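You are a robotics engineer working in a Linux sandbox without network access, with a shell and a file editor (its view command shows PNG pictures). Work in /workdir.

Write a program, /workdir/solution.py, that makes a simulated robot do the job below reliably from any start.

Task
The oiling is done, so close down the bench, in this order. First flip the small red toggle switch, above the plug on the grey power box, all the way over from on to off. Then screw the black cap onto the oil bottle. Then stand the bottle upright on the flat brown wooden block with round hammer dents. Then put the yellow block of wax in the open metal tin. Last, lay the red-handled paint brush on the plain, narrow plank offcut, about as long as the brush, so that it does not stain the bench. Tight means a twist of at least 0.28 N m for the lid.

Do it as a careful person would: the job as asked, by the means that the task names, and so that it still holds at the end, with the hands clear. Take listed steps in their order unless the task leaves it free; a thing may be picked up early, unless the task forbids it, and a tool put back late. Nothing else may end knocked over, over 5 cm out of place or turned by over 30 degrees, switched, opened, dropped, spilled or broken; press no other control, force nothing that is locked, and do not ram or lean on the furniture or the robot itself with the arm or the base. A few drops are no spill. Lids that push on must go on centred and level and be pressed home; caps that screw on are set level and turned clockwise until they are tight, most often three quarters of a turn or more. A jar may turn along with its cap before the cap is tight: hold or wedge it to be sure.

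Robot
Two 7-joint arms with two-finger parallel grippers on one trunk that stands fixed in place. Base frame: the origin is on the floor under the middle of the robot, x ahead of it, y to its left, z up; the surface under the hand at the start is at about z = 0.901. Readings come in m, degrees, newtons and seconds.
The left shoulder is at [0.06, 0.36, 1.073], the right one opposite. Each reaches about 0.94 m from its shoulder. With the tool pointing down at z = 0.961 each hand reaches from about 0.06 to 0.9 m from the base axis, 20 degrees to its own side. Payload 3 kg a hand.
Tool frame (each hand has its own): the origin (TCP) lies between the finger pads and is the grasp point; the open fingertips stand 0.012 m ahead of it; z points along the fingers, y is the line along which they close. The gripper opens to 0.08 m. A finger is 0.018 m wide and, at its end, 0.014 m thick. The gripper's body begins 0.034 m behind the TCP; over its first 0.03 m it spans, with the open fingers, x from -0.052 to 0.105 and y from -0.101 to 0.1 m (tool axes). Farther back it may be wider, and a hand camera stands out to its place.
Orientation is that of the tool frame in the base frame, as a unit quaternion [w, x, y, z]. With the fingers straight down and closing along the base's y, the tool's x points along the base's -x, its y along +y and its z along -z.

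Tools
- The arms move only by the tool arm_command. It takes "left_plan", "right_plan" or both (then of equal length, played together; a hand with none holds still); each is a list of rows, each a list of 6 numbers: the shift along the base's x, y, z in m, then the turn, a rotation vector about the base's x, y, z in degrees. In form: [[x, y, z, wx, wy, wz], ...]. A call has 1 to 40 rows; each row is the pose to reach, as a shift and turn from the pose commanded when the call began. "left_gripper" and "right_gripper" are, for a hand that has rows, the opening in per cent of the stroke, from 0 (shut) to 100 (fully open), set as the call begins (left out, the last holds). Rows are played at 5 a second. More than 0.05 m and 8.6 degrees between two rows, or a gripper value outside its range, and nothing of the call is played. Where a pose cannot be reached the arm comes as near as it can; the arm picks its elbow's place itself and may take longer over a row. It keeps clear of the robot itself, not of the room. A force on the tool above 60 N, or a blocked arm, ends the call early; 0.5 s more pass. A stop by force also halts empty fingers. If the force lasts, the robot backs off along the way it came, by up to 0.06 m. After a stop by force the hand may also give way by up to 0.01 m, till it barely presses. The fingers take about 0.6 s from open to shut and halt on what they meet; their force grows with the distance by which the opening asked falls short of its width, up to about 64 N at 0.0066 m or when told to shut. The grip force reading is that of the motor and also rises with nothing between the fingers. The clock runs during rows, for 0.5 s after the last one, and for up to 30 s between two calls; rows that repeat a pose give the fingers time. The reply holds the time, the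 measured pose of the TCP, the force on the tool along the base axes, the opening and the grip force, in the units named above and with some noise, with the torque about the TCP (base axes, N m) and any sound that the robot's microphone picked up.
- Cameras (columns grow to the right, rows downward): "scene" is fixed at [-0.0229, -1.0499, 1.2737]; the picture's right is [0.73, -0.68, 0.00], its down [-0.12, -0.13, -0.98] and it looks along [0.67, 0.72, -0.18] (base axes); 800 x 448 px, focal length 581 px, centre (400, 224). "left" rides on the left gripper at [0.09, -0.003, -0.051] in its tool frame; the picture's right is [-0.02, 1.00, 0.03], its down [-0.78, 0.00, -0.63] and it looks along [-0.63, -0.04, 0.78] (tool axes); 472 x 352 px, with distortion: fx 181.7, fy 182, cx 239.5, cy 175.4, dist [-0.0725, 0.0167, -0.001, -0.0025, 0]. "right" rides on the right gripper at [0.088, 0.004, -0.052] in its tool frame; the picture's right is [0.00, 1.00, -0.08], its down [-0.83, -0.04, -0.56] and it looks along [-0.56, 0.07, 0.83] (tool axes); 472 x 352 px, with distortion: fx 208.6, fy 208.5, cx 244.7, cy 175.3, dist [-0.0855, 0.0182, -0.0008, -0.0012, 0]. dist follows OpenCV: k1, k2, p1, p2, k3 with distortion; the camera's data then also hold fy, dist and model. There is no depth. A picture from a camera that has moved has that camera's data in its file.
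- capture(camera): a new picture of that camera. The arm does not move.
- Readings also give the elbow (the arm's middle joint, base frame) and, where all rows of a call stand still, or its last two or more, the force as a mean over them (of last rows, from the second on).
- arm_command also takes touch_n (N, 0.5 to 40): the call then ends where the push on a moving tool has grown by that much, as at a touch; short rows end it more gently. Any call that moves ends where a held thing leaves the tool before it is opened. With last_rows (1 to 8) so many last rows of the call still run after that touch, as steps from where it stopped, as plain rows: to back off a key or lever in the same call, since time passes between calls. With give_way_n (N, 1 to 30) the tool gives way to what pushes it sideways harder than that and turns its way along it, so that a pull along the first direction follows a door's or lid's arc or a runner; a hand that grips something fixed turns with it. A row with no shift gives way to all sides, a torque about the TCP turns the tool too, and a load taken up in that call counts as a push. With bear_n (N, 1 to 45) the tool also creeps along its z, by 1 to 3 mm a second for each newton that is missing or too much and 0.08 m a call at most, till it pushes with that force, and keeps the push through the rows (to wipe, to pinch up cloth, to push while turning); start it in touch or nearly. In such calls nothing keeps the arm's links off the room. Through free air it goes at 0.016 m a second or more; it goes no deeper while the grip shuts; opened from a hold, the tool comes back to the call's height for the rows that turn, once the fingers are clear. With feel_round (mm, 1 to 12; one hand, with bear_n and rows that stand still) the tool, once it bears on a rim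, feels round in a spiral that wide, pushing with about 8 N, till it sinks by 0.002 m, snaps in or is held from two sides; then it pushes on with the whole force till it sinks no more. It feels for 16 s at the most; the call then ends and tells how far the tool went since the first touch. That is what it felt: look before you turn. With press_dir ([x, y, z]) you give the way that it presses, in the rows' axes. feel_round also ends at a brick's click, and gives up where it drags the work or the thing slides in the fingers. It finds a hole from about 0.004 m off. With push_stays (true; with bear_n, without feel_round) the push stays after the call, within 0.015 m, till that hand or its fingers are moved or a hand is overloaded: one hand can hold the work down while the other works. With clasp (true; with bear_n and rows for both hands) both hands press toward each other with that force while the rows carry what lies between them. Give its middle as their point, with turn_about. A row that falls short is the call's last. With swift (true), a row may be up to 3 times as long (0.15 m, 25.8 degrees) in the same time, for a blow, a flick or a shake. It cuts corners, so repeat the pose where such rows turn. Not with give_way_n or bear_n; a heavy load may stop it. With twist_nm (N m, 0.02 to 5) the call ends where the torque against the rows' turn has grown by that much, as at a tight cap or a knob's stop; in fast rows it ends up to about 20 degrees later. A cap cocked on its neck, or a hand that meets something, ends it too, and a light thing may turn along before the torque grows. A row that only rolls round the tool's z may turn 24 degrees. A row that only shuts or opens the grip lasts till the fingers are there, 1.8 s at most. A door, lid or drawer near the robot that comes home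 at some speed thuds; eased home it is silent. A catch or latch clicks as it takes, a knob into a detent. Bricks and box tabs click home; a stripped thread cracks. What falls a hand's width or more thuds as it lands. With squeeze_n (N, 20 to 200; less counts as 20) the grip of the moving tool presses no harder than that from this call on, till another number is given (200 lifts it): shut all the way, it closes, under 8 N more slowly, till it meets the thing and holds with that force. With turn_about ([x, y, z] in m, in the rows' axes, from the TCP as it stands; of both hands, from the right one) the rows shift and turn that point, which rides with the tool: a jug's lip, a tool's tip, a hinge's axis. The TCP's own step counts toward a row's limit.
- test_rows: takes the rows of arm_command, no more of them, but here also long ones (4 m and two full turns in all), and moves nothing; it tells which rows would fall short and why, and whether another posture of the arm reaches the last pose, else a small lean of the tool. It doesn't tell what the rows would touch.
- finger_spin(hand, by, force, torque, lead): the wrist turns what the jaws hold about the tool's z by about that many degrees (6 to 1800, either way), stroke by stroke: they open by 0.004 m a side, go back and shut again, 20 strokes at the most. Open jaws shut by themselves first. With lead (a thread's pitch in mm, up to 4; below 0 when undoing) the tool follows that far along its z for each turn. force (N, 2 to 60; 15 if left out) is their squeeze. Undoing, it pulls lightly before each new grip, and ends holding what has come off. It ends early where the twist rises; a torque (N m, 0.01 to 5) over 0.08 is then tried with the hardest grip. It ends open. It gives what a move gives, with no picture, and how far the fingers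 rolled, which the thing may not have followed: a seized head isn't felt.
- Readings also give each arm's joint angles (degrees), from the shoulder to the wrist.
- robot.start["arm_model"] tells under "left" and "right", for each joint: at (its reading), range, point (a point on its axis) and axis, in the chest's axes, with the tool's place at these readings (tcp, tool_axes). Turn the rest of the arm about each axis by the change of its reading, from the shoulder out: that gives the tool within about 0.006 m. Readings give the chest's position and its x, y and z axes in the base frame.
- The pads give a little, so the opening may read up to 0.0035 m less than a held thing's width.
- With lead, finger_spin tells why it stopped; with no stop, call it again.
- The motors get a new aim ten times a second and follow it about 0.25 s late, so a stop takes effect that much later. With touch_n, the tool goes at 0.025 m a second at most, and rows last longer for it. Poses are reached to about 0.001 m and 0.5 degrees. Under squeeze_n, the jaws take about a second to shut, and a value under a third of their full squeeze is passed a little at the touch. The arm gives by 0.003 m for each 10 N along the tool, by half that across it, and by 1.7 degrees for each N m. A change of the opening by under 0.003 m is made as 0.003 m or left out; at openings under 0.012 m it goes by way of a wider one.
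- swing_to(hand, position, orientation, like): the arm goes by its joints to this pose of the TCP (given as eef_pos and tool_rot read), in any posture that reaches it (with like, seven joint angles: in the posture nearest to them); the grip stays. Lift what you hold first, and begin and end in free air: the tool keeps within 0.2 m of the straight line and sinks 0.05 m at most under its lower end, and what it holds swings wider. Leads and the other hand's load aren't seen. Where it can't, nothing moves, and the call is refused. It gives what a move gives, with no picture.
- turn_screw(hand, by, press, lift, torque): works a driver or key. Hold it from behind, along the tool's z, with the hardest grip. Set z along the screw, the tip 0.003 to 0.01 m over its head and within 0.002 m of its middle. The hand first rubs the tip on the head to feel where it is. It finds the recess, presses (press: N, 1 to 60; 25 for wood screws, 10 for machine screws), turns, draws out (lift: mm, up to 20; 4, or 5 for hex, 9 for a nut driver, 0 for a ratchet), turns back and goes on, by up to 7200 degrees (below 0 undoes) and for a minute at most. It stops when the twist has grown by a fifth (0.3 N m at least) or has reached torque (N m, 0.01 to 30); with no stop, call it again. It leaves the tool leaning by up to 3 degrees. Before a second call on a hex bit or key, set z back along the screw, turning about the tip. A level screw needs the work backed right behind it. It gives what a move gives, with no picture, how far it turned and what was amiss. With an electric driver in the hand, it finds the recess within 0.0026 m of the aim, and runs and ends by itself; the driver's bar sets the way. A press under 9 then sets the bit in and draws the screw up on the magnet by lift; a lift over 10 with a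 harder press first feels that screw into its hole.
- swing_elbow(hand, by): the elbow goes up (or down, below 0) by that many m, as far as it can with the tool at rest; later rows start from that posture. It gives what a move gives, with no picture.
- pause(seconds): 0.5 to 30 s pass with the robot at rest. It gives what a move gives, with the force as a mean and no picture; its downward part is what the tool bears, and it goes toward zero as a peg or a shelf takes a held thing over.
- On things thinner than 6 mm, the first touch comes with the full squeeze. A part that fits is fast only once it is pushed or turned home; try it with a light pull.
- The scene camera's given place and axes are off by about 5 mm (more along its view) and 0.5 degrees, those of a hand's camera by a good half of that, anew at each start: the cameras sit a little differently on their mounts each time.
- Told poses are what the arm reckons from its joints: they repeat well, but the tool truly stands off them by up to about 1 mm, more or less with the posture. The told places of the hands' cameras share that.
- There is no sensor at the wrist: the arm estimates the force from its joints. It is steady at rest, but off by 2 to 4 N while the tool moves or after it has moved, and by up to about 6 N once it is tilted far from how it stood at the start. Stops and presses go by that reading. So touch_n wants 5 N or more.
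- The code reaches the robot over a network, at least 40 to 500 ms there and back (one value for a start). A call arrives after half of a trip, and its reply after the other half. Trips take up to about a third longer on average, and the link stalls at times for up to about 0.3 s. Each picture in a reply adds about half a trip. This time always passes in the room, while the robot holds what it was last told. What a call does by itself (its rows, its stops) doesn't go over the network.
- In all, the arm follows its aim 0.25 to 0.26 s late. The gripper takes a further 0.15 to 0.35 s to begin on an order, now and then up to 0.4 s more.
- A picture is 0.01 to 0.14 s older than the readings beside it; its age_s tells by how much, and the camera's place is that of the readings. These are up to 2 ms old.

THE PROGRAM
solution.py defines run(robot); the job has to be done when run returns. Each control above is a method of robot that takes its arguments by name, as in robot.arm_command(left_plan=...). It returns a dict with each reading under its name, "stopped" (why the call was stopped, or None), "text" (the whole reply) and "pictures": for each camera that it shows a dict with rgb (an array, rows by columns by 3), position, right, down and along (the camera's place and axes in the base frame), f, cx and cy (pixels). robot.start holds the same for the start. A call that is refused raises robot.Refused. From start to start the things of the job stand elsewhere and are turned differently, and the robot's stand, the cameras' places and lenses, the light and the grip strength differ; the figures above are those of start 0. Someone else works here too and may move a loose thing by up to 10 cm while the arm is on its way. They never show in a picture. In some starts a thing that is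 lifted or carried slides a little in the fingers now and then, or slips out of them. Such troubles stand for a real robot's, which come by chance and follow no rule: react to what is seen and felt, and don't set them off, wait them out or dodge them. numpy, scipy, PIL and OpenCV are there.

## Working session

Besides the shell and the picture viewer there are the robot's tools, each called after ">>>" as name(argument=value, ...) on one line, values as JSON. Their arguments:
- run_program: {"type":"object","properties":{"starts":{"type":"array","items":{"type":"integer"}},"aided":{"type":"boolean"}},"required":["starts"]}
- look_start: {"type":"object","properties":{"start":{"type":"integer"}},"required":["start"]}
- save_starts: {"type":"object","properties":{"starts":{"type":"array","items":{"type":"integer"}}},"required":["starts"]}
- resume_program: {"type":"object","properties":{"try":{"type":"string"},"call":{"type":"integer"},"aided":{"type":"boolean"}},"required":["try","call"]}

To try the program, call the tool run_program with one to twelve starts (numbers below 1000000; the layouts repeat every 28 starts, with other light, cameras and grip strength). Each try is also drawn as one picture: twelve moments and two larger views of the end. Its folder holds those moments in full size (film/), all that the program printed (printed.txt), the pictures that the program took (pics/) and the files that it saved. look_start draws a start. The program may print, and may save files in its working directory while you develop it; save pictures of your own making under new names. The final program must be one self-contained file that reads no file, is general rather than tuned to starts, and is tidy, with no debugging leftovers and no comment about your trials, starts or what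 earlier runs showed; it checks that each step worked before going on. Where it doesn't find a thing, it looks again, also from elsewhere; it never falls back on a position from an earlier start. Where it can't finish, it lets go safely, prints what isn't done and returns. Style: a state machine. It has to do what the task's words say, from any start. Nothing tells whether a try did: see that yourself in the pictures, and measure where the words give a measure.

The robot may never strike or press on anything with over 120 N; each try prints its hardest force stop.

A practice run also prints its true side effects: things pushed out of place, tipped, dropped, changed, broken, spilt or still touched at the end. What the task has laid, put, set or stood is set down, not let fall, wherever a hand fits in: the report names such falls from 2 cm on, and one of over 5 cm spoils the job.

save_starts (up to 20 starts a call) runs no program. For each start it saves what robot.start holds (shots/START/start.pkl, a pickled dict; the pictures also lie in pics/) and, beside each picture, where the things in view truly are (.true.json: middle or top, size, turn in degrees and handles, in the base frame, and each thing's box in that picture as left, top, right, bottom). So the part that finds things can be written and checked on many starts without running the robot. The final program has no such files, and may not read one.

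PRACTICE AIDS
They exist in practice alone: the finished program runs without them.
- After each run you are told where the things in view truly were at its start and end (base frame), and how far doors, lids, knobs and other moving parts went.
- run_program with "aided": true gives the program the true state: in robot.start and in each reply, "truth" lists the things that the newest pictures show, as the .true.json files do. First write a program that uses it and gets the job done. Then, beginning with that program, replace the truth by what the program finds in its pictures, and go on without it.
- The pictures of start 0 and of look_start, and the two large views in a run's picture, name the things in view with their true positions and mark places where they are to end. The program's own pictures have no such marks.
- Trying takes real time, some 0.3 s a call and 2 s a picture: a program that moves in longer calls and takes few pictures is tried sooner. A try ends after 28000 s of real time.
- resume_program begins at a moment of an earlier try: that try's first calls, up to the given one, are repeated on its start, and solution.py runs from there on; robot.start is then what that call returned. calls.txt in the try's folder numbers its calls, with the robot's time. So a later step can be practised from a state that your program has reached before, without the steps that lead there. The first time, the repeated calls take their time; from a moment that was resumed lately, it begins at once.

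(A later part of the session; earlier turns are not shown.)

```bash
cd /workdir && ls . src dev runs && wc -l src/*.py && cat src/10_geometry.py src/20_arm.py
```

```text
.:
dev
pics
runs
shots
solution.py
src
start0
tmp

dev:
__pycache__
base.py
collect.py
data.py
mont.py
t_survey.py
v.py

runs:
003_start0
004_start0
005_start0
006_start0
007_start0
008_start1
008_start2
009_start11
009_start13
009_start15
009_start19
009_start21
009_start22
009_start25
009_start3
009_start4
009_start5
009_start6
009_start9

src:
10_geometry.py
20_arm.py
30_views.py
40_shapes.py
50_find.py
60_hand.py
   92 src/10_geometry.py
  142 src/20_arm.py
  182 src/30_views.py
  163 src/40_shapes.py
  140 src/50_find.py
  138 src/60_hand.py
  857 total
"""Close down the bench: switch off, cap the oil bottle, put bottle, wax and brush away.

The things are found by fitting their outlines to several pictures of the hand cameras, every
move is checked against a model of the arms and of what stands on the bench, and the job is a
state machine (class Job) whose states each verify their result before handing over.
Lengths are in metres and angles in degrees, in the base frame unless said otherwise.
"""
import itertools
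from dataclasses import dataclass, replace

import cv2
import numpy as np
from scipy.optimize import least_squares
from scipy.spatial.transform import Rotation

# ---------------------------------------------------------------------------------- geometry

UP = np.array([0.0, 0.0, 1.0])
FINGERS_DOWN = np.diag([-1.0, 1.0, -1.0])


def rot(vector):
    return Rotation.from_rotvec(vector, degrees=True).as_matrix()


def rotvec(matrix):
    return Rotation.from_matrix(matrix).as_rotvec(degrees=True)


def norm(vectors):
    return np.linalg.norm(vectors, axis=-1)


def unit(vectors):
    return vectors / np.maximum(norm(vectors), 1e-12)[..., None]


def wrap(angle, period=360.0):
    return (angle + period / 2) % period - period / 2


def heading(vector):
    return float(np.degrees(np.arctan2(vector[1], vector[0])))


def towards(angle):
    return np.array([np.cos(np.radians(angle)), np.sin(np.radians(angle)), 0.0])


def at_height(point, z):
    return np.array([point[0], point[1], z])


def tool_axes(yaw, tilt=0.0, roll=0.0):
    """Fingers down, the camera facing `yaw`; `tilt` swings the fingertips that way."""
    return rot(yaw * UP) @ rot([0, -tilt, 0]) @ rot([roll, 0, 0]) @ FINGERS_DOWN


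def line(start, end, step=0.04, turn=8.0, long_way=False):
    """Poses from `start` (left out) to `end`; the turn about the vertical can go either way."""
    (p0, r0), (p1, r1) = start, end
    _, _, z, w = Rotation.from_matrix(r1 @ r0.T).as_quat()
    yaw = wrap(2 * np.degrees(np.arctan2(z, w)))
    lean = rotvec(rot(-yaw * UP) @ r1 @ r0.T)
    if long_way:
        yaw -= np.copysign(360, yaw)
    count = int(np.ceil(max(norm(p1 - p0) / step, np.hypot(yaw, norm(lean)) / turn, 1)))
    return [(p0 + t * (p1 - p0), rot(t * yaw * UP) @ rot(t * lean) @ r0)
            for t in np.arange(1, count + 1) / count]


@dataclass
class Solid:
    """An obstacle that reaches from below up to `top`: a box, or a cylinder if yaw is None."""
    top: np.ndarray
    half: tuple
    yaw: float = None

    def distance(self, points):
        offset = points - self.top
        if self.yaw is None:
            gaps = [norm(offset[..., :2]) - self.half[0]]
        else:
            gaps = [np.abs(offset @ towards(self.yaw + 90 * i)) - self.half[i] for i in (0, 1)]
        gaps = np.stack(gaps + [offset[..., 2]], axis=-1)
        return norm(np.maximum(gaps, 0)) + np.minimum(gaps.max(axis=-1), 0)


class Setback(Exception):
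    """A step did not work out; the state machine decides what to try next."""


# --------------------------------------------------------------------------------- arm model

FULL_OPENING = 0.08
FINGERTIP = 0.012
WRIST_BEHIND, WRIST_ASIDE = 0.207, 0.088
EASY_WRIST_REACH = 0.695


class ArmModel:
    """Kinematics and a hull of spheres for one arm; the methods work on stacks of postures."""

    def __init__(self, start, side):
        model = start["arm_model"][side]
        chest, origin = np.array(start["chest axes"]).T, np.array(start["chest position"])
        self.mirror = 1 if side == "right" else -1
        self.zero = np.array(model["at"])
        self.low, self.high = np.array(model["range"]).T + [[4], [-4]]
        self.points = np.array(model["point"]) @ chest.T + origin
        self.axes = unit(np.array(model["axis"]) @ chest.T)
        self.tcp = chest @ model["tcp"] + origin
        self.tool = Rotation.from_matrix(chest @ np.array(model["tool_axes"]).T).as_matrix()
        self.cross = np.array([np.cross(np.eye(3), axis) for axis in self.axes])
        self.shoulder = self.points[0]
        picture = start["pictures"][side]
        self.lens = self.tool.T @ (picture["position"] - np.array(start[side + "_eef_pos"]))
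        self.body = self._body_spheres(self.tool.T @ picture["along"])

    def _body_spheres(self, view_axis):
        """Rows of x, y, z, radius in the tool frame: palm, wrist, camera and the box opposite."""
        spheres = [(x, y, -0.037, 0.003) for x in (-0.015, 0.015)
                   for y in np.linspace(-0.09, 0.09, 13)]
        spheres += [(0, y, -0.058, 0.023) for y in np.linspace(-0.08, 0.08, 9)]
        spheres += [(0, y, z, 0.029) for y in np.linspace(-0.075, 0.075, 5) for z in (-0.085, -0.12)]
        spheres += [(0, 0, z, 0.047) for z in (-0.135, -0.17, -0.207, -0.245)]
        spheres += [(-0.047, y, z, 0.005) for y in (-0.014, 0.014) for z in (-0.048, -0.076)]
        across = np.cross(view_axis, [0, 1, 0])
        for depth, u, y in itertools.product((0.007, 0.024), (-0.008, 0.008), (-0.008, 0.008)):
            spheres.append((*(self.lens - depth * view_axis + u * across + [0, y, 0]), 0.006))
        spheres.append((0.055, 0, -0.08, 0.01))
        return np.array(spheres)

    @staticmethod
    def finger_spheres(opening):
        profile = ((0.005, 0.007), (0.009, 0.007), (0.009, -0.006), (0.015, -0.016), (0.021, -0.026))
        return np.array([(x, side * (opening / 2 + y), z, 0.005)
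                         for side in (-1, 1) for x in (-0.005, 0.005) for y, z in profile])

    def forward(self, joints):
        """TCP, tool axes, joint points and joint axes."""
        turns = np.radians(np.atleast_2d(joints) - self.zero)[..., None, None]
        steps = (np.eye(3) + np.sin(turns) * self.cross
                 + (1 - np.cos(turns)) * (self.cross @ self.cross))
        axes, shift = np.tile(np.eye(3), (len(turns), 1, 1)), np.zeros((len(turns), 3))
        points, directions = [], []
        for j in range(7):
            points.append(axes @ self.points[j] + shift)
            directions.append(axes @ self.axes[j])
            axes = axes @ steps[:, j]
            shift = points[j] - axes @ self.points[j]
        return (axes @ self.tcp + shift, axes @ self.tool,
                np.stack(points, axis=1), np.stack(directions, axis=1))

    def inverse(self, position, axes, joints, rounds):
        """Damped least squares from `joints`; returns the postures and what they still miss."""
        joints = np.array(np.atleast_2d(joints), float)
        low, high = np.minimum(self.low, joints), np.maximum(self.high, joints)
        for _ in range(rounds):
            tcp, tool, points, directions = self.forward(joints)
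            error = np.hstack([position - tcp, np.radians(rotvec(axes @ tool.mT)) / 4])[..., None]
            miss = norm(error[..., 0])
            if miss.max() < 2e-4:
                break
            jacobian = np.concatenate([np.cross(directions, tcp[:, None] - points),
                                       directions / 4], axis=2)
            pull = (jacobian @ error)[..., 0]
            jacobian[((joints <= low) & (pull < 0)) | ((joints >= high) & (pull > 0))] = 0
            damping = (2e-5 + 0.01 * miss + 0.3 * miss ** 2)[:, None, None] * np.eye(6)
            change = jacobian @ np.linalg.solve(jacobian.mT @ jacobian + damping, error)
            joints = np.clip(joints + np.degrees(change[..., 0]), low, high)
        return joints, miss

    def postures(self, poses, swivels=(0,)):
        """Elbow-up postures for the poses: the index of its pose and the joints, for each."""
        index, seeds = [], []
        for i, (position, axes) in enumerate(poses):
            if self.wrist_reach(position, axes) < EASY_WRIST_REACH + 0.025:
                facing = heading(position - self.shoulder) * self.mirror
                for swivel, spin in itertools.product(swivels, (-135, 40)):
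                    index.append(i)
                    seeds.append([facing - swivel, 20, swivel, 90, 0, 65, spin])
        if not index:
            return np.zeros(0, int), np.zeros((0, 7))
        joints, miss = self.inverse(np.array([poses[i][0] for i in index]),
                                    np.array([poses[i][1] for i in index]), seeds, 45)
        return np.array(index)[miss < 5e-4], joints[miss < 5e-4]

    def follow(self, joints, poses):
        """The postures that the arm passes through along the poses, or None if it falls short."""
        passed = []
        for position, axes in poses:
            after, miss = self.inverse(position, axes, joints, 14)
            if miss[0] > 1e-3 or np.abs(after[0] - joints).max() > 35:
                return None
            joints = after[0]
            passed.append(joints)
        return np.array(passed)

    def wrist_reach(self, position, axes):
        """The least distance of the wrist from the shoulder with the tool at this pose."""
        flange = axes.T @ (position - self.shoulder) - [0, 0, WRIST_BEHIND]
        return float(np.hypot(flange[2], norm(flange[:2]) - WRIST_ASIDE))

    def drawn_in(self, position, axes):
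        """The pose, shifted level towards the shoulder until it is in easy reach."""
        inward = unit(at_height(self.shoulder - position, 0))
        for _ in range(6):
            position = position + inward * max(self.wrist_reach(position, axes) - EASY_WRIST_REACH, 0)
        return position, axes

    def strain(self, joints):
        """A cost that grows as joints come near their limits or the elbow straightens."""
        room = np.minimum(joints - self.low, self.high - joints)
        room[:, 3] = np.minimum(room[:, 3], joints[:, 3] - 27)
        return (np.maximum(1 - room / 22, 0) ** 2).sum(axis=1)

    def hull(self, joints, tool_spheres):
        """Centres (postures by spheres by 3) and radii of the given tool spheres and the arm."""
        tcp, tool, points, directions = self.forward(joints)
        elbow, wrist, bar = points[:, 3], points[:, 4], self.mirror * directions[:, 5]
        forearm = -self.mirror * directions[:, 4]
        links = [(self.shoulder + t * (points[:, 2] - self.shoulder), 0.062) for t in (0.5, 0.75)]
        links += [(elbow + t * directions[:, 3], 0.057) for t in (-0.06, 0, 0.06)]
        links += [(wrist + t * forearm, 0.057) for t in (0.32, 0.27, 0.22)]
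        links += [(wrist + t * bar, 0.05) for t in (0, 0.04, 0.08)]
        links += [(wrist + t * forearm + s * bar, r) for t, s, r in
                  ((0.17, 0.04, 0.045), (0.12, 0.08, 0.035), (0.07, 0.09, 0.035))]
        links.append(((wrist + tcp - WRIST_BEHIND * tool[:, :, 2]) / 2, 0.05))
        centres = np.concatenate([tcp[:, None] + tool_spheres[:, :3] @ tool.mT,
                                  np.stack([centre for centre, _ in links], axis=1)], axis=1)
        return centres, np.r_[tool_spheres[:, 3], [radius for _, radius in links]]
```

```bash
cd /workdir && cat src/30_views.py src/40_shapes.py
```

```text
# ---------------------------------------------------------------------------------- pictures

NOMINAL_BENCH = 0.901


@dataclass
class Grid:
    """A square raster on a level plane: columns run along x, rows along y."""
    centre: np.ndarray
    reach: float
    cell: float

    @property
    def size(self):
        return (2 * int(self.reach / self.cell) + 1,) * 2

    def point(self, pixels, z):
        flat = self.centre[:2] + (np.asarray(pixels, float) - self.size[0] // 2) * self.cell
        return np.concatenate([flat, np.full(flat.shape[:-1] + (1,), z)], axis=-1)


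def ramp(values, low, high):
    return np.clip((values - low) / (high - low), 0, 1)


def edge_field(tone):
    """Steps and thin dark lines, whatever their contrast, as vectors of the doubled angle."""
    dx, dy = (cv2.Sobel(tone, -1, i, 1 - i, scale=1 / 8) for i in (1, 0))
    mix = np.full((1, 3), 1 / 3)
    xx, xy, yy, grey = (cv2.transform(image, mix) for image in (dx * dx, dx * dy, dy * dy, tone))
    contrast = cv2.dilate(xx + yy, np.ones((3, 3))) + 0.1 ** 2
    hxx, hxy, hyy = (cv2.Sobel(grey, -1, i, 2 - i, scale=1 / 4) for i in (2, 1, 0))
    valley = (hxx + hyy > 0) / np.sqrt((hxx - hyy) ** 2 + 4 * hxy ** 2 + 4 * (xx + yy) + 0.25 ** 2)
    return cv2.merge([(xx - yy) / contrast, 2 * xy / contrast,
                      (hxx - hyy) * valley, 2 * hxy * valley])


def colour_masks(rgb):
    red, green, blue = cv2.split(cv2.GaussianBlur(rgb, (0, 0), 0.7))
    total = red + green + blue + 25
    return {"red": ramp((red - green - np.maximum(green - blue, 0)) / total, 0.08, 0.22),
            "yellow": ramp((green - blue - 0.5 * np.abs(red - green)) / total, 0.09, 0.18),
            "green": ramp((green - np.maximum(red, blue)) / total, 0.0, 0.04),
            "grey": ramp((red - blue) / total, 0.13, 0.06),
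            "wood": ramp((red - blue) / total, 0.02, 0.07),
            "dark": ramp(total, 230, 130)}


class View:
    """A hand camera's picture, free of lens distortion, with the robot's own parts masked.

    `mount` is the shift and turn by which the camera sits off its told place; all views of
    one camera share it.
    """
    SIZE = (520, 380)

    def __init__(self, picture, mount, spheres, radii):
        self.mount = mount
        self.told_position = np.array(picture["position"])
        self.told_axes = np.array([picture[key] for key in ("right", "down", "along")]).T
        self.focal = picture["f"]
        lens = np.array([[self.focal, 0, picture["cx"]], [0, picture["fy"], picture["cy"]], [0, 0, 1]])
        self.matrix = np.array([[self.focal, 0, self.SIZE[0] / 2],
                                [0, self.focal, self.SIZE[1] / 2], [0, 0, 1]])
        maps = cv2.initUndistortRectifyMap(lens, np.array(picture["dist"]), None, self.matrix,
                                           self.SIZE, cv2.CV_32FC1)
        raw = np.asarray(picture["rgb"], np.float32)
        self.rgb = cv2.remap(raw, *maps, cv2.INTER_CUBIC, borderMode=cv2.BORDER_REPLICATE).clip(0)
        self.tone = cv2.GaussianBlur(np.sqrt(self.rgb + 8), (0, 0), 0.7)
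        self.field, self.colours = edge_field(self.tone), colour_masks(self.rgb)
        self.clear = cv2.remap(np.ones(raw.shape[:2], np.float32), *maps, cv2.INTER_NEAREST)
        self.apply_mount()
        self._mask(spheres, radii)

    def apply_mount(self):
        self.position = self.told_position + self.told_axes @ self.mount[:3]
        self.axes = self.told_axes @ rot(self.mount[3:])

    def _mask(self, spheres, radii):
        pixels = np.stack(np.meshgrid(*(np.arange(0, n, 4) + 1.5 for n in self.SIZE)), axis=-1)
        offsets, radii = spheres - self.position, radii + 0.002
        outside = norm(offsets) > radii + 0.03
        edge = np.sqrt(1 - (radii[outside] / norm(offsets[outside])) ** 2)
        free = (unit(self.rays(pixels)) @ unit(offsets[outside]).T < edge).all(axis=-1)
        self.clear *= cv2.resize(free.astype(np.float32), self.SIZE, interpolation=cv2.INTER_NEAREST)

    def project(self, points):
        seen = (points - self.position) @ self.axes @ self.matrix.T
        return np.where(seen[..., 2:] > 0.02, seen[..., :2] / np.maximum(seen[..., 2:], 0.02), -99)

    def rays(self, pixels):
        flat = (pixels - self.matrix[:2, 2]) / self.focal
        return flat @ self.axes[:, :2].T + self.axes[:, 2]

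    def on_plane(self, pixels, z):
        rays = self.rays(pixels)
        return self.position + rays * (z - self.position[2]) / np.minimum(rays[..., 2:], -1e-3)

    @staticmethod
    def sample(image, pixels):
        spots = pixels.reshape(-1, pixels.shape[-2], 2).astype(np.float32)
        return cv2.remap(image, spots, None, cv2.INTER_LINEAR).reshape(pixels.shape[:-1]
                                                                       + image.shape[2:])

    def from_above(self, image, grid, z):
        """The image as it would be laid out on the level plane at height z."""
        plane = np.column_stack([[grid.cell, 0, 0], [0, grid.cell, 0],
                                 grid.point([0, 0], z) - self.position])
        return cv2.warpPerspective(image, self.matrix @ self.axes.T @ plane, grid.size,
                                   flags=cv2.INTER_LINEAR | cv2.WARP_INVERSE_MAP)

    def clear_from_above(self, grid, z):
        """Where that plane is seen unmasked and not at too flat an angle."""
        columns, rows = np.meshgrid(*(np.arange(n, dtype=np.float32) - n / 2 for n in self.SIZE))
        down = -(columns * self.axes[2, 0] + rows * self.axes[2, 1] + self.focal * self.axes[2, 2])
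        steep = down > 0.4 * np.sqrt(columns ** 2 + rows ** 2 + self.focal ** 2)
        return cv2.erode(self.from_above(self.clear * steep, grid, z), np.ones((5, 5)))


def matched_spots(views, grid):
    """Corners that two views both show near the bench top: view, pixel, other view, pixel."""
    half, slack = 7, 9
    flats = [view.from_above(view.tone.mean(axis=2), grid, NOMINAL_BENCH) for view in views]
    masks = [cv2.erode(view.clear_from_above(grid, NOMINAL_BENCH), np.ones((21, 21))) > 0.9
             for view in views]
    border = half + slack
    pairs = []
    for i, flat in enumerate(flats):
        inner = np.zeros(flat.shape, np.uint8)
        inner[border:-border, border:-border] = masks[i][border:-border, border:-border]
        corners = cv2.goodFeaturesToTrack(flat, 350, 0.001, 8, mask=inner, blockSize=7)
        for x, y in [] if corners is None else corners[:, 0].astype(int):
            patch = flat[y - half:y + half + 1, x - half:x + half + 1]
            for j in (j for j in range(len(views)) if j != i and masks[j][y, x]):
                window = flats[j][y - border:y + border + 1, x - border:x + border + 1]
                fit = cv2.matchTemplate(window, patch, cv2.TM_CCOEFF_NORMED)
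                _, best, _, (u, v) = cv2.minMaxLoc(fit)
                if best < 0.88 or min(u, v) == 0 or max(u, v) == 2 * slack:
                    continue
                near = fit[v - 1:v + 2, u - 1:u + 2].astype(float)
                slope = np.array([near[1, 2] - near[1, 0], near[2, 1] - near[0, 1]]) / 2
                skew = (near[0, 2] + near[2, 0] - near[0, 0] - near[2, 2]) / 4
                bend = np.array([[2 * best - near[1, 0] - near[1, 2], skew],
                                 [skew, 2 * best - near[0, 1] - near[2, 1]]])
                if np.linalg.eigvalsh(bend)[0] > max(0.015, 1 - best):
                    there = np.array([x + u, y + v]) - slack + np.linalg.solve(bend, slope)
                    pairs.append((i, views[i].project(grid.point([x, y], NOMINAL_BENCH)),
                                  j, views[j].project(grid.point(there, NOMINAL_BENCH))))
    return pairs


def calibrate(views, mounts, grid):
    """Set the cameras' mounts so that the views agree; returns the height of the bench top."""
    pairs = matched_spots(views, grid)
    if len(pairs) < 30:
        raise Setback("the pictures show too little of the bench")
    first, first_pixels, second, second_pixels = map(np.array, zip(*pairs))
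    owners, pixels = np.r_[first, second], np.r_[first_pixels, second_pixels]
    spread = np.r_[np.tile([0.003] * 3 + [0.3] * 3, len(mounts)), 0.01]

    def misfits(values, softness):
        for k, mount in enumerate(mounts):
            mount[:] = (values * spread)[6 * k:6 * k + 6]
        spots, slants = np.zeros((2, len(owners), 2))
        for i, view in enumerate(views):
            view.apply_mount()
            points = view.on_plane(pixels[owners == i], NOMINAL_BENCH + values[-1] * spread[-1])
            spots[owners == i] = points[:, :2]
            slants[owners == i] = (points - view.position)[:, :2] / (view.position - points)[:, 2:]
        apart, parallax = np.subtract(*np.split(spots, 2)), unit(np.subtract(*np.split(slants, 2)))
        sideways = (apart[:, 0] * parallax[:, 1] - apart[:, 1] * parallax[:, 0]) / softness
        upward = (apart * parallax).sum(axis=1) / softness
        errors = np.r_[sideways, upward]
        return np.r_[errors / np.sqrt(1 + errors ** 2), values * 0.0007 / softness]

    values = np.zeros(len(spread))
    for softness in (0.006, 0.003, 0.0015):
        values = least_squares(misfits, values, args=(softness,), max_nfev=25).x
    misfits(values, 1)
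    return NOMINAL_BENCH + values[-1] * spread[-1]


# ------------------------------------------------------------------------------------ shapes
#
# An outline is an array of samples: point, tangent, the normals of the two faces that meet
# there, and the kind of edge. A shape's origin is the middle of its foot.

STEP, DARK_LINE, SILHOUETTE = 0, 1, 2

CAP_RADIUS, CAP_HEIGHT = 0.016, 0.016
BOTTLE_RADIUS, BOTTLE_HEIGHT, CAPPED_HEIGHT = 0.032, 0.168, 0.173
TIN_RADIUS, TIN_BORE, TIN_HEIGHT, TIN_FLOOR = 0.0425, 0.0405, 0.062, 0.004
WAX_SIZE = np.array([0.065, 0.040, 0.024])
BLOCK_SIZE = np.array([0.161, 0.111, 0.025])
OFFCUT_SIZE = np.array([0.235, 0.068, 0.034])
BRUSH_SIZE = np.array([0.220, 0.051, 0.017])
LEVER_HEIGHT, LEVER_LENGTH, LEVER_THROW = 0.200, 0.030, 25.0


def segment(a, b, faces=(UP, UP), kind=STEP, count=None):
    a, b = np.array(a, float), np.array(b, float)
    count = count or int(np.clip(norm(b - a) / 0.008, 2, 12))
    return np.array([[*(a + t * (b - a)), *unit(b - a), *faces[0], *faces[1], kind]
                     for t in (np.arange(count) + 0.5) / count])


def polyline(corners, face=UP):
    return np.vstack([segment(a, b, (face, face)) for a, b in zip(corners, corners[1:])])


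def circle(radius, z, on_wall=False, kind=STEP, count=32):
    return np.array([[*(radius * towards(a) + z * UP), *towards(a + 90),
                      *np.tile(towards(a) if on_wall else UP, 2), kind]
                     for a in np.arange(count) * 360 / count])


def flanks(radius, low, high, count):
    return np.vstack([segment(radius * towards(a) + low * UP, radius * towards(a) + high * UP,
                              (towards(a - 5), towards(a + 5)), SILHOUETTE, count)
                      for a in range(0, 360, 10)])


def box_outline(size):
    axes, parts = np.eye(3), []
    for (i, j, k), a, b in itertools.product(((0, 1, 2), (1, 2, 0), (2, 0, 1)), (-1, 1), (-1, 1)):
        middle = (a * axes[j] + b * axes[k] + UP) * size / 2
        parts.append(segment(middle - axes[i] * size / 2, middle + axes[i] * size / 2,
                             (a * axes[j], b * axes[k])))
    return np.vstack(parts)


def lattice(xs, ys, zs):
    return np.array(list(itertools.product(xs, ys, zs)), float)


@dataclass(eq=False)
class Shape:
    """What a thing looks like and how much room it takes."""
    outline: np.ndarray
    patches: list           # (colour, points that show it); "not ..." for points that don't
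    level: float            # height of the part by which it is first spotted
    solids: list            # (x, y, top, half sizes); one half size makes a cylinder
    period: float = 0.0     # turn after which it looks the same; 0 if round
    scales: tuple = (1.0,)
    least: float = 0.3      # the lowest score that counts as seen


def box_shape(size, colour, **options):
    inside = lattice((-0.3, 0, 0.3), (-0.25, 0.25), (1,)) * size
    return Shape(box_outline(size), [(colour, inside)], size[2],
                 [(0, 0, size[2], size[:2] / 2)], 180, **options)


def cap_shape(foot):
    top = foot + CAP_HEIGHT
    outline = [circle(CAP_RADIUS - 0.0005, top), circle(CAP_RADIUS, foot, on_wall=True),
               flanks(CAP_RADIUS, foot, top, 3)]
    patches = [("grey", circle(0.008, top, count=6)[:, :3]), ("dark", lattice([0], [0], [foot]))]
    return Shape(np.vstack(outline), patches, top, [(0, 0, top, (CAP_RADIUS,))])


def bottle_shape(capped):
    body = [flanks(BOTTLE_RADIUS - 0.0005, 0.01, 0.105, 6), circle(0.031, 0.105, count=16),
            circle(0.0315, 0.033, on_wall=True, count=16)]
    solids = [(0, 0, 0.118, (BOTTLE_RADIUS,)), (0, 0, 0.135, (0.026,)),
              (0, 0, CAPPED_HEIGHT, (0.018,))]
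    if capped:
        cap = cap_shape(CAPPED_HEIGHT - CAP_HEIGHT)
        return Shape(np.vstack([cap.outline, *body]), cap.patches, cap.level, solids)
    collar = circle(0.014, 0.153, kind=DARK_LINE, count=40)
    return Shape(np.vstack([collar, *body]), [("wood", lattice([0], [0], [0.03, 0.06]))], 0.153, solids)


def tin_shape():
    outline = [circle(TIN_RADIUS, TIN_HEIGHT, count=48), circle(TIN_BORE, TIN_HEIGHT, count=24),
               circle(TIN_RADIUS, 0, on_wall=True), flanks(TIN_RADIUS - 0.0005, 0, TIN_HEIGHT, 5)]
    return Shape(np.vstack(outline), [("grey", circle(0.028, TIN_HEIGHT, count=10)[:, :3])],
                 TIN_HEIGHT, [(0, 0, TIN_HEIGHT, (TIN_RADIUS + 0.001,))])


def brush_shape():
    z = BRUSH_SIZE[2] / 2 + 0.001
    side = [(-0.110, 0.005), (-0.099, 0.0135), (-0.078, 0.015), (-0.035, 0.0095),
            (-0.018, 0.013), (0.017, 0.025), (0.109, 0.025)]
    corners = [(x, y, z) for x, y in side] + [(x, -y, z) for x, y in side[::-1]]
    outline = [polyline(corners + corners[:1])]
    outline += [segment((x, -0.022, 0.016), (x, 0.022, 0.016)) for x in (0.017, 0.057)]
    handle = lattice((-0.09, -0.07, -0.05, -0.03, -0.01, 0.008), (-0.005, 0.005), [z])
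    head = lattice((0.03, 0.07, 0.095), (-0.012, 0.012), [z])
    return Shape(np.vstack(outline), [("red", handle), ("grey", head)], z,
                 [(-0.06, 0, 0.017, (0.05, 0.015)), (0.05, 0, 0.017, (0.06, 0.026))], 360)


def charger_shape():
    rails = polyline([(-0.055, -0.030, 0.054), (0.067, -0.030, 0.054),
                      (0.067, 0.058, 0.054), (-0.055, 0.058, 0.054)])
    top = lattice((-0.04, 0), (-0.055, 0, 0.03), [0.054])
    return Shape(box_outline(np.array([0.146, 0.146, 0.042])),
                 [("green", rails[:, :3]), ("not green", top), ("grey", top)], 0.054,
                 [(0, 0, 0.046, (0.075, 0.075)), (0.005, 0.014, 0.054, (0.066, 0.049))], 360)


def beam_shape():
    """The end of the timber that lies along the bench, with its mortise; x runs along it."""
    top = 0.12
    end = [(0.18, -0.07, top), (0, -0.07, top), (0, 0.07, top), (0.18, 0.07, top)]
    mortise = [(0.044, -0.019, top), (0.044, 0.019, top), (0.136, 0.019, top), (0.136, -0.019, top)]
    return Shape(np.vstack([polyline(end), polyline(mortise + mortise[:1])]),
                 [("dark", lattice((0.06, 0.09, 0.12), [0], [top])),
                  ("not dark", lattice((0.02, 0.09, 0.16), (-0.045, 0.045), [top]))], top,
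                 [(0.4, 0, top, (0.4, 0.07)), (0.26, 0, 0.195, (0.07, 0.03)),
                  (0.45, 0.13, 0.072, (0.3, 0.07))], 360)


def lever_axis(angle, shares):
    return LEVER_HEIGHT * UP - np.outer(shares, LEVER_LENGTH * rot([0, angle, 0])[:, 0])


def power_box_shape(angle):
    """The box on its post, x pointing into its face, with the lever `angle` above level."""
    front = [-1.0, 0, 0]
    face = [(0, -0.052, 0.09), (0, -0.052, 0.248), (0, 0.052, 0.248), (0, 0.052, 0.09)]
    socket = [(-0.009, -0.042, 0.09), (-0.009, -0.042, 0.155),
              (-0.009, 0.042, 0.155), (-0.009, 0.042, 0.09)]
    lever = box_outline(np.array([LEVER_LENGTH, 0.011, 0.008]))
    lever[:, :3] -= [LEVER_LENGTH / 2, 0, 0.004]
    lever[:, :12] = (lever[:, :12].reshape(-1, 3) @ rot([0, angle, 0]).T).reshape(-1, 12)
    lever[:, 2] += LEVER_HEIGHT
    red = lever_axis(angle, (0.4, 0.6, 0.8))
    beside = lattice([0], (-0.035, 0.035), (0.18, 0.2, 0.225))
    return Shape(np.vstack([polyline(face, front), polyline(socket, front), lever]),
                 [("red", red), ("not red", beside), ("grey", beside)], red[1, 2],
                 [(0.025, 0, 0.25, (0.025, 0.054)), (0.07, 0, 0.272, (0.025, 0.072)),
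                  (0.022, -0.075, 0.23, (0.012, 0.025)), (-0.02, 0, 0.14, (0.02, 0.022)),
                  (-0.005, 0, 0.158, (0.006, 0.044))], 360)


SHAPES = {"power box": power_box_shape(LEVER_THROW), "cap": cap_shape(0),
          "bottle": bottle_shape(capped=False), "tin": tin_shape(), "brush": brush_shape(),
          "wax": box_shape(WAX_SIZE, "yellow"),
          "block": box_shape(BLOCK_SIZE, "wood", scales=(0.94, 1.0, 1.06)),
          "offcut": box_shape(OFFCUT_SIZE, "wood", scales=(0.94, 1.0, 1.06)),
          "charger": charger_shape(), "beam": beam_shape()}
```

```bash
cd /workdir && cat src/50_find.py src/60_hand.py
```

```text
# ---------------------------------------------------------------------------- finding things


@dataclass(eq=False)
class Thing:
    """A shape at a place."""
    shape: Shape
    position: np.ndarray
    axes: np.ndarray
    scale: float = 1.0
    score: float = 0.0

    @property
    def yaw(self):
        return heading(self.axes[:, 0])

    def point(self, local):
        return self.position + self.scale * np.asarray(local) @ self.axes.T

    def solids(self):
        return [Solid(self.point([x, y, top]), self.scale * np.array(half),
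                      self.yaw if len(half) == 2 else None) for x, y, top, half in self.shape.solids]


class Evidence:
    """Rates places close to a guess by how well the shape's edges and colours fit the views."""

    def __init__(self, guess, views):
        self.shape, self.parts = guess.shape, []
        outline = guess.shape.outline
        points, kind = guess.point(outline[:, :3]), outline[:, 12]
        for view in views:
            eye = unit(view.position - points) @ guess.axes
            first, second = ((eye * outline[:, i:i + 3]).sum(axis=1) for i in (6, 9))
            shown = np.where(kind == SILHOUETTE, first * second < 0, np.maximum(first, second) > 0.12)
            pixels = view.project(points)
            run = view.project(guess.point(outline[:, :3] + 1e-3 * outline[:, 3:6])) - pixels
            seen = shown & (view.sample(view.clear, pixels) > 0.99)
            if seen.sum() < max(0.3 * shown.sum(), 6):
                continue
            doubled = -(unit(run[seen]) @ [1, 1j]) ** 2
            wanted = np.column_stack([doubled.real, doubled.imag])
            dark = (kind[seen] == DARK_LINE)[:, None]
            weight = view.focal / norm(view.position - points).mean() / shown.sum()
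            self.parts.append((view, outline[seen, :3], np.hstack([wanted * ~dark, wanted * dark]), weight))

    def rate(self, things):
        positions = np.array([thing.position for thing in things])[:, None]
        frames = np.array([thing.scale * thing.axes.T for thing in things])
        edges, total = np.zeros(len(things)), 1e-9
        for view, points, wanted, weight in self.parts:
            field = view.sample(view.field, view.project(positions + points @ frames))
            edges += weight * (field * wanted).sum(axis=(1, 2))
            total += weight * len(points)
        return edges / total

    def colours(self, thing):
        """The geometric mean, over the shape's patches, of the share that has the right colour."""
        shares = []
        for colour, points in self.shape.patches:
            right = total = 1e-9
            for view, *_ in self.parts:
                pixels = view.project(thing.point(points))
                clear = view.sample(view.clear, pixels)
                found = view.sample(view.colours[colour.split()[-1]], pixels)
                right += (clear * (1 - found if colour.startswith("not") else found)).sum()
                total += clear.sum()
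            shares.append(right / total)
        return float(np.prod(shares) ** (1 / len(shares)))


def refine(guess, views, step=0.003, shifts=(0, 1), turns=None):
    """Climb to the best fit, shifting along and turning about the thing's own given axes."""
    shape, axes = guess.shape, np.eye(3)
    size = norm(np.ptp(shape.outline[:, :2], axis=0)) / 2
    if turns is None:
        turns = (2,) if shape.period else ()
    evidence, best, edges = Evidence(guess, views), guess, 0.0
    for _ in range(22):
        options = [best]
        for amount in (-step, -step / 3, step / 3, step):
            options += [replace(best, position=best.position + amount * best.axes[:, i]) for i in shifts]
            options += [replace(best, axes=best.axes @ rot(np.degrees(amount / size) * axes[i]))
                        for i in turns]
            if len(shape.scales) > 1:
                options.append(replace(best, scale=np.clip(best.scale + amount / size, 0.89, 1.11)))
        rates = evidence.rate(options)
        best, edges = options[rates.argmax()], rates.max()
        if rates.argmax() == 0:
            step /= 3
            if step < 2e-4:
                break
    return replace(best, score=edges * evidence.colours(best))


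def candidates(shape, views, grid, foot, count):
    """Rough places where the views, laid on the plane of the shape's level, agree with it."""
    z, margin = foot + shape.level, int(0.21 / grid.cell)
    patches = [(colour, points) for colour, points in shape.patches
               if np.abs(points[:, 2] - shape.level).max() < 0.03]
    layers, cover = np.zeros(grid.size + (4 + len(patches),), np.float32), 0.15 * len(views)
    for view in views:
        clear = view.clear_from_above(grid, z)[..., None]
        maps = [view.from_above(view.colours[colour.split()[-1]], grid, z) for colour, _ in patches]
        layers += clear * np.dstack([edge_field(view.from_above(view.tone, grid, z)), *maps])
        cover = cover + clear
    layers = [np.pad(cv2.GaussianBlur(layer, (0, 0), 0.6), margin) for layer in cv2.split(layers / cover)]
    outline = shape.outline[(np.abs(shape.outline[:, 2] - shape.level) < 1e-4)
                            & (np.abs(shape.outline[:, 5]) < 0.1)]
    variants = list(itertools.product(np.arange(0, shape.period or 1, 4.0), shape.scales))
    best, which = np.full(grid.size, -9, np.float32), np.zeros(grid.size, int)
    for index, (yaw, scale) in enumerate(variants):
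        turn = rot(yaw * UP)[:2].T
        doubled = -(outline[:, 3:6] @ turn @ [1, 1j]) ** 2 / max(len(outline), 1)
        terms = [(2 * int(row[12]) + i, row[:3], weight) for row, both in zip(outline, doubled)
                 for i, weight in enumerate((both.real, both.imag))]
        terms += [(4 + i, point, (-0.25 if colour.startswith("not") else 0.25) / len(points))
                  for i, (colour, points) in enumerate(patches) for point in points]
        total = np.zeros(grid.size, np.float32)
        for layer, point, weight in terms:
            x, y = margin + np.rint(scale * point @ turn / grid.cell).astype(int)
            cv2.scaleAdd(layers[layer][y:y + len(total), x:x + len(total)], weight, total, total)
        which[total > best] = index
        best = np.maximum(best, total)
    found = []
    for _ in range(count):
        _, _, _, (x, y) = cv2.minMaxLoc(best)
        yaw, scale = variants[which[y, x]]
        found.append(Thing(shape, grid.point([x, y], foot), rot(yaw * UP), scale))
        cv2.circle(best, (x, y), int(0.012 / grid.cell), -9, -1)
    return found


def search(shape, views, centre, reach, foot):
    """The fits of a shape standing at height `foot` around a centre, the best first."""
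    grid = Grid(centre, reach, 0.003 if reach > 0.25 else 0.002)
    fits = [refine(guess, views) for guess in candidates(shape, views, grid, foot, 6)]
    return sorted(fits, key=lambda fit: -fit.score)


# ------------------------------------------------------------------------------------ motion


class Hand:
    """One arm with its gripper and camera: plain moves, and planned ways round obstacles."""

    def __init__(self, robot, readings, side):
        self.robot, self.readings, self.side = robot, readings, side
        self.model = ArmModel(robot.start, side)
        self.other = None
        self.load = np.zeros((0, 4))

    @property
    def pose(self):
        axes = Rotation.from_quat(self.readings[self.side + "_tool_rot"], scalar_first=True)
        return np.array(self.readings[self.side + "_eef_pos"]), axes.as_matrix()

    @property
    def joints(self):
        return np.array(self.readings[self.side + "_joint angles"])

    @property
    def opening(self):
        return self.readings[self.side + "_opening"]

    @property
    def force(self):
        return np.array(self.readings[self.side + "_ft_force"])

    def call(self, control, **arguments):
        reply = getattr(self.robot, control)(**arguments)
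        self.readings.update(reply)
        return reply

    def rows(self, poses):
        position, axes = self.pose
        return [np.r_[p - position, rotvec(r @ axes.T)].tolist() for p, r in poses]

    def command(self, rows, opening=None, **options):
        if opening is not None:
            options[self.side + "_gripper"] = float(np.clip(100 * opening / FULL_OPENING, 0, 100))
        return self.call("arm_command", **{self.side + "_plan": rows}, **options)

    def play(self, poses, opening=None, **options):
        """Go through the poses, in calls that each turn less than half a turn."""
        while True:
            rows = list(itertools.takewhile(lambda row: norm(row[3:]) < 170, self.rows(poses[:40])))
            reply = self.command(rows, opening, **options)
            poses = poses[len(rows):]
            if reply["stopped"] or not poses:
                return reply

    def move(self, position, axes=None, step=0.03, opening=None, **options):
        end = position, self.pose[1] if axes is None else axes
        return self.play(line(self.pose, end, step), opening, **options)

    def shift(self, offset, **options):
        return self.move(self.pose[0] + offset, **options)

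    def grip(self, opening, **options):
        return self.command([[0.0] * 6], opening, **options)

    def hull(self):
        spheres = np.vstack([self.model.body, self.model.finger_spheres(self.opening)])
        centres, radii = self.model.hull(self.joints, spheres)
        return centres[0], radii

    def clearance(self, joints, solids, opening=None, extra=None):
        """For each posture the least gap to the solids; no `opening` leaves the fingers out."""
        spheres = [self.model.body] + ([] if extra is None else [extra])
        if opening is not None:
            spheres.append(self.model.finger_spheres(opening))
        centres, radii = self.model.hull(joints, np.vstack(spheres))
        return np.min([(solid.distance(centres) - radii).min(axis=1) for solid in solids], axis=0)

    def gap_to_other(self, joints):
        centres, radii = self.model.hull(joints, self.model.body[self.model.body[:, 3] > 0.004])
        others, other_radii = self.other.hull()
        squares = (centres ** 2).sum(-1)[..., None] + (others ** 2).sum(-1) - 2 * centres @ others.T
        return (np.sqrt(np.abs(squares)) - radii[:, None] - other_radii).min(axis=(1, 2))

    def is_free(self, joints, solids, opening, margin=0.02):
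        """Whether a way keeps the margin, which may shrink to what its two ends have."""
        gaps = np.minimum(self.clearance(joints, solids, opening, self.load),
                          self.gap_to_other(joints) - 0.01)
        travelled = np.r_[0, np.cumsum(norm(np.diff(self.model.forward(joints)[0], axis=0)))]
        allowed = np.minimum(gaps[0] + 0.1 * np.maximum(travelled - 0.1, 0),
                             gaps[-1] + 0.1 * np.maximum(travelled[-1] - travelled - 0.1, 0))
        return bool(np.all(gaps >= np.minimum(margin, allowed - 0.002 - 0.3 * np.abs(allowed))))

    def way_by_rows(self, goal, solids, opening, heights, then):
        """The lowest free way up, across and down to the goal after which `then` is content."""
        start, model = self.pose, self.model
        for long_way, height in itertools.product((False, True), heights):
            over = [model.drawn_in(at_height(p, height), r) if height > p[2] + 0.005 else (p, r)
                    for p, r in (start, goal)]
            across = line(*over, long_way=long_way)
            if max(model.wrist_reach(*pose) for pose in over) < EASY_WRIST_REACH + 0.002:
                across = [model.drawn_in(*pose) for pose in across]
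            corners = [start, over[0], *across, goal]
            poses = [pose for a, b in zip(corners, corners[1:])
                     if norm(a[0] - b[0]) + np.abs(a[1] - b[1]).max() > 1e-5
                     for pose in line(a, b, 0.045, 8.3)] or [goal]
            joints = model.follow(self.joints, poses)
            if (joints is not None and then(joints[-1])
                    and self.is_free(np.vstack([self.joints, joints]), solids, opening)):
                return [("rows", poses)]
        return None

    def way_by_swing(self, goal, posture, solids, opening, heights):
        """Up, by the joints into the wanted posture, and down to the goal."""
        start, model = self.pose, self.model
        for height in heights:
            over = [model.drawn_in(at_height(p, max(height, p[2])), r) for p, r in (start, goal)]
            rise = model.follow(self.joints, line(start, over[0]))
            fall = model.follow(posture, line(goal, over[1]))
            if rise is None or fall is None:
                continue
            swing = np.linspace(rise[-1], fall[-1], 30)
            joints = np.vstack([self.joints, rise, swing, fall[::-1], posture])
            if (self.clearance(swing, solids, opening, self.load).min() > 0.04
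                    and self.is_free(joints, solids, opening)):
                return [("rows", line(start, over[0])), ("swing", (*over[1], fall[-1])),
                        ("rows", line(over[1], goal))]
        return None

    def go(self, way, opening=None):
        for kind, leg in way:
            if kind == "rows":
                reply = self.play(leg, opening)
            else:
                turned = Rotation.from_matrix(leg[1]).as_quat(scalar_first=True)
                reply = self.call("swing_to", hand=self.side, position=leg[0].tolist(),
                                  orientation=turned.tolist(), like=leg[2].tolist())
            if reply["stopped"]:
                raise Setback(f"the {self.side} arm was stopped: {reply['stopped']}")
```

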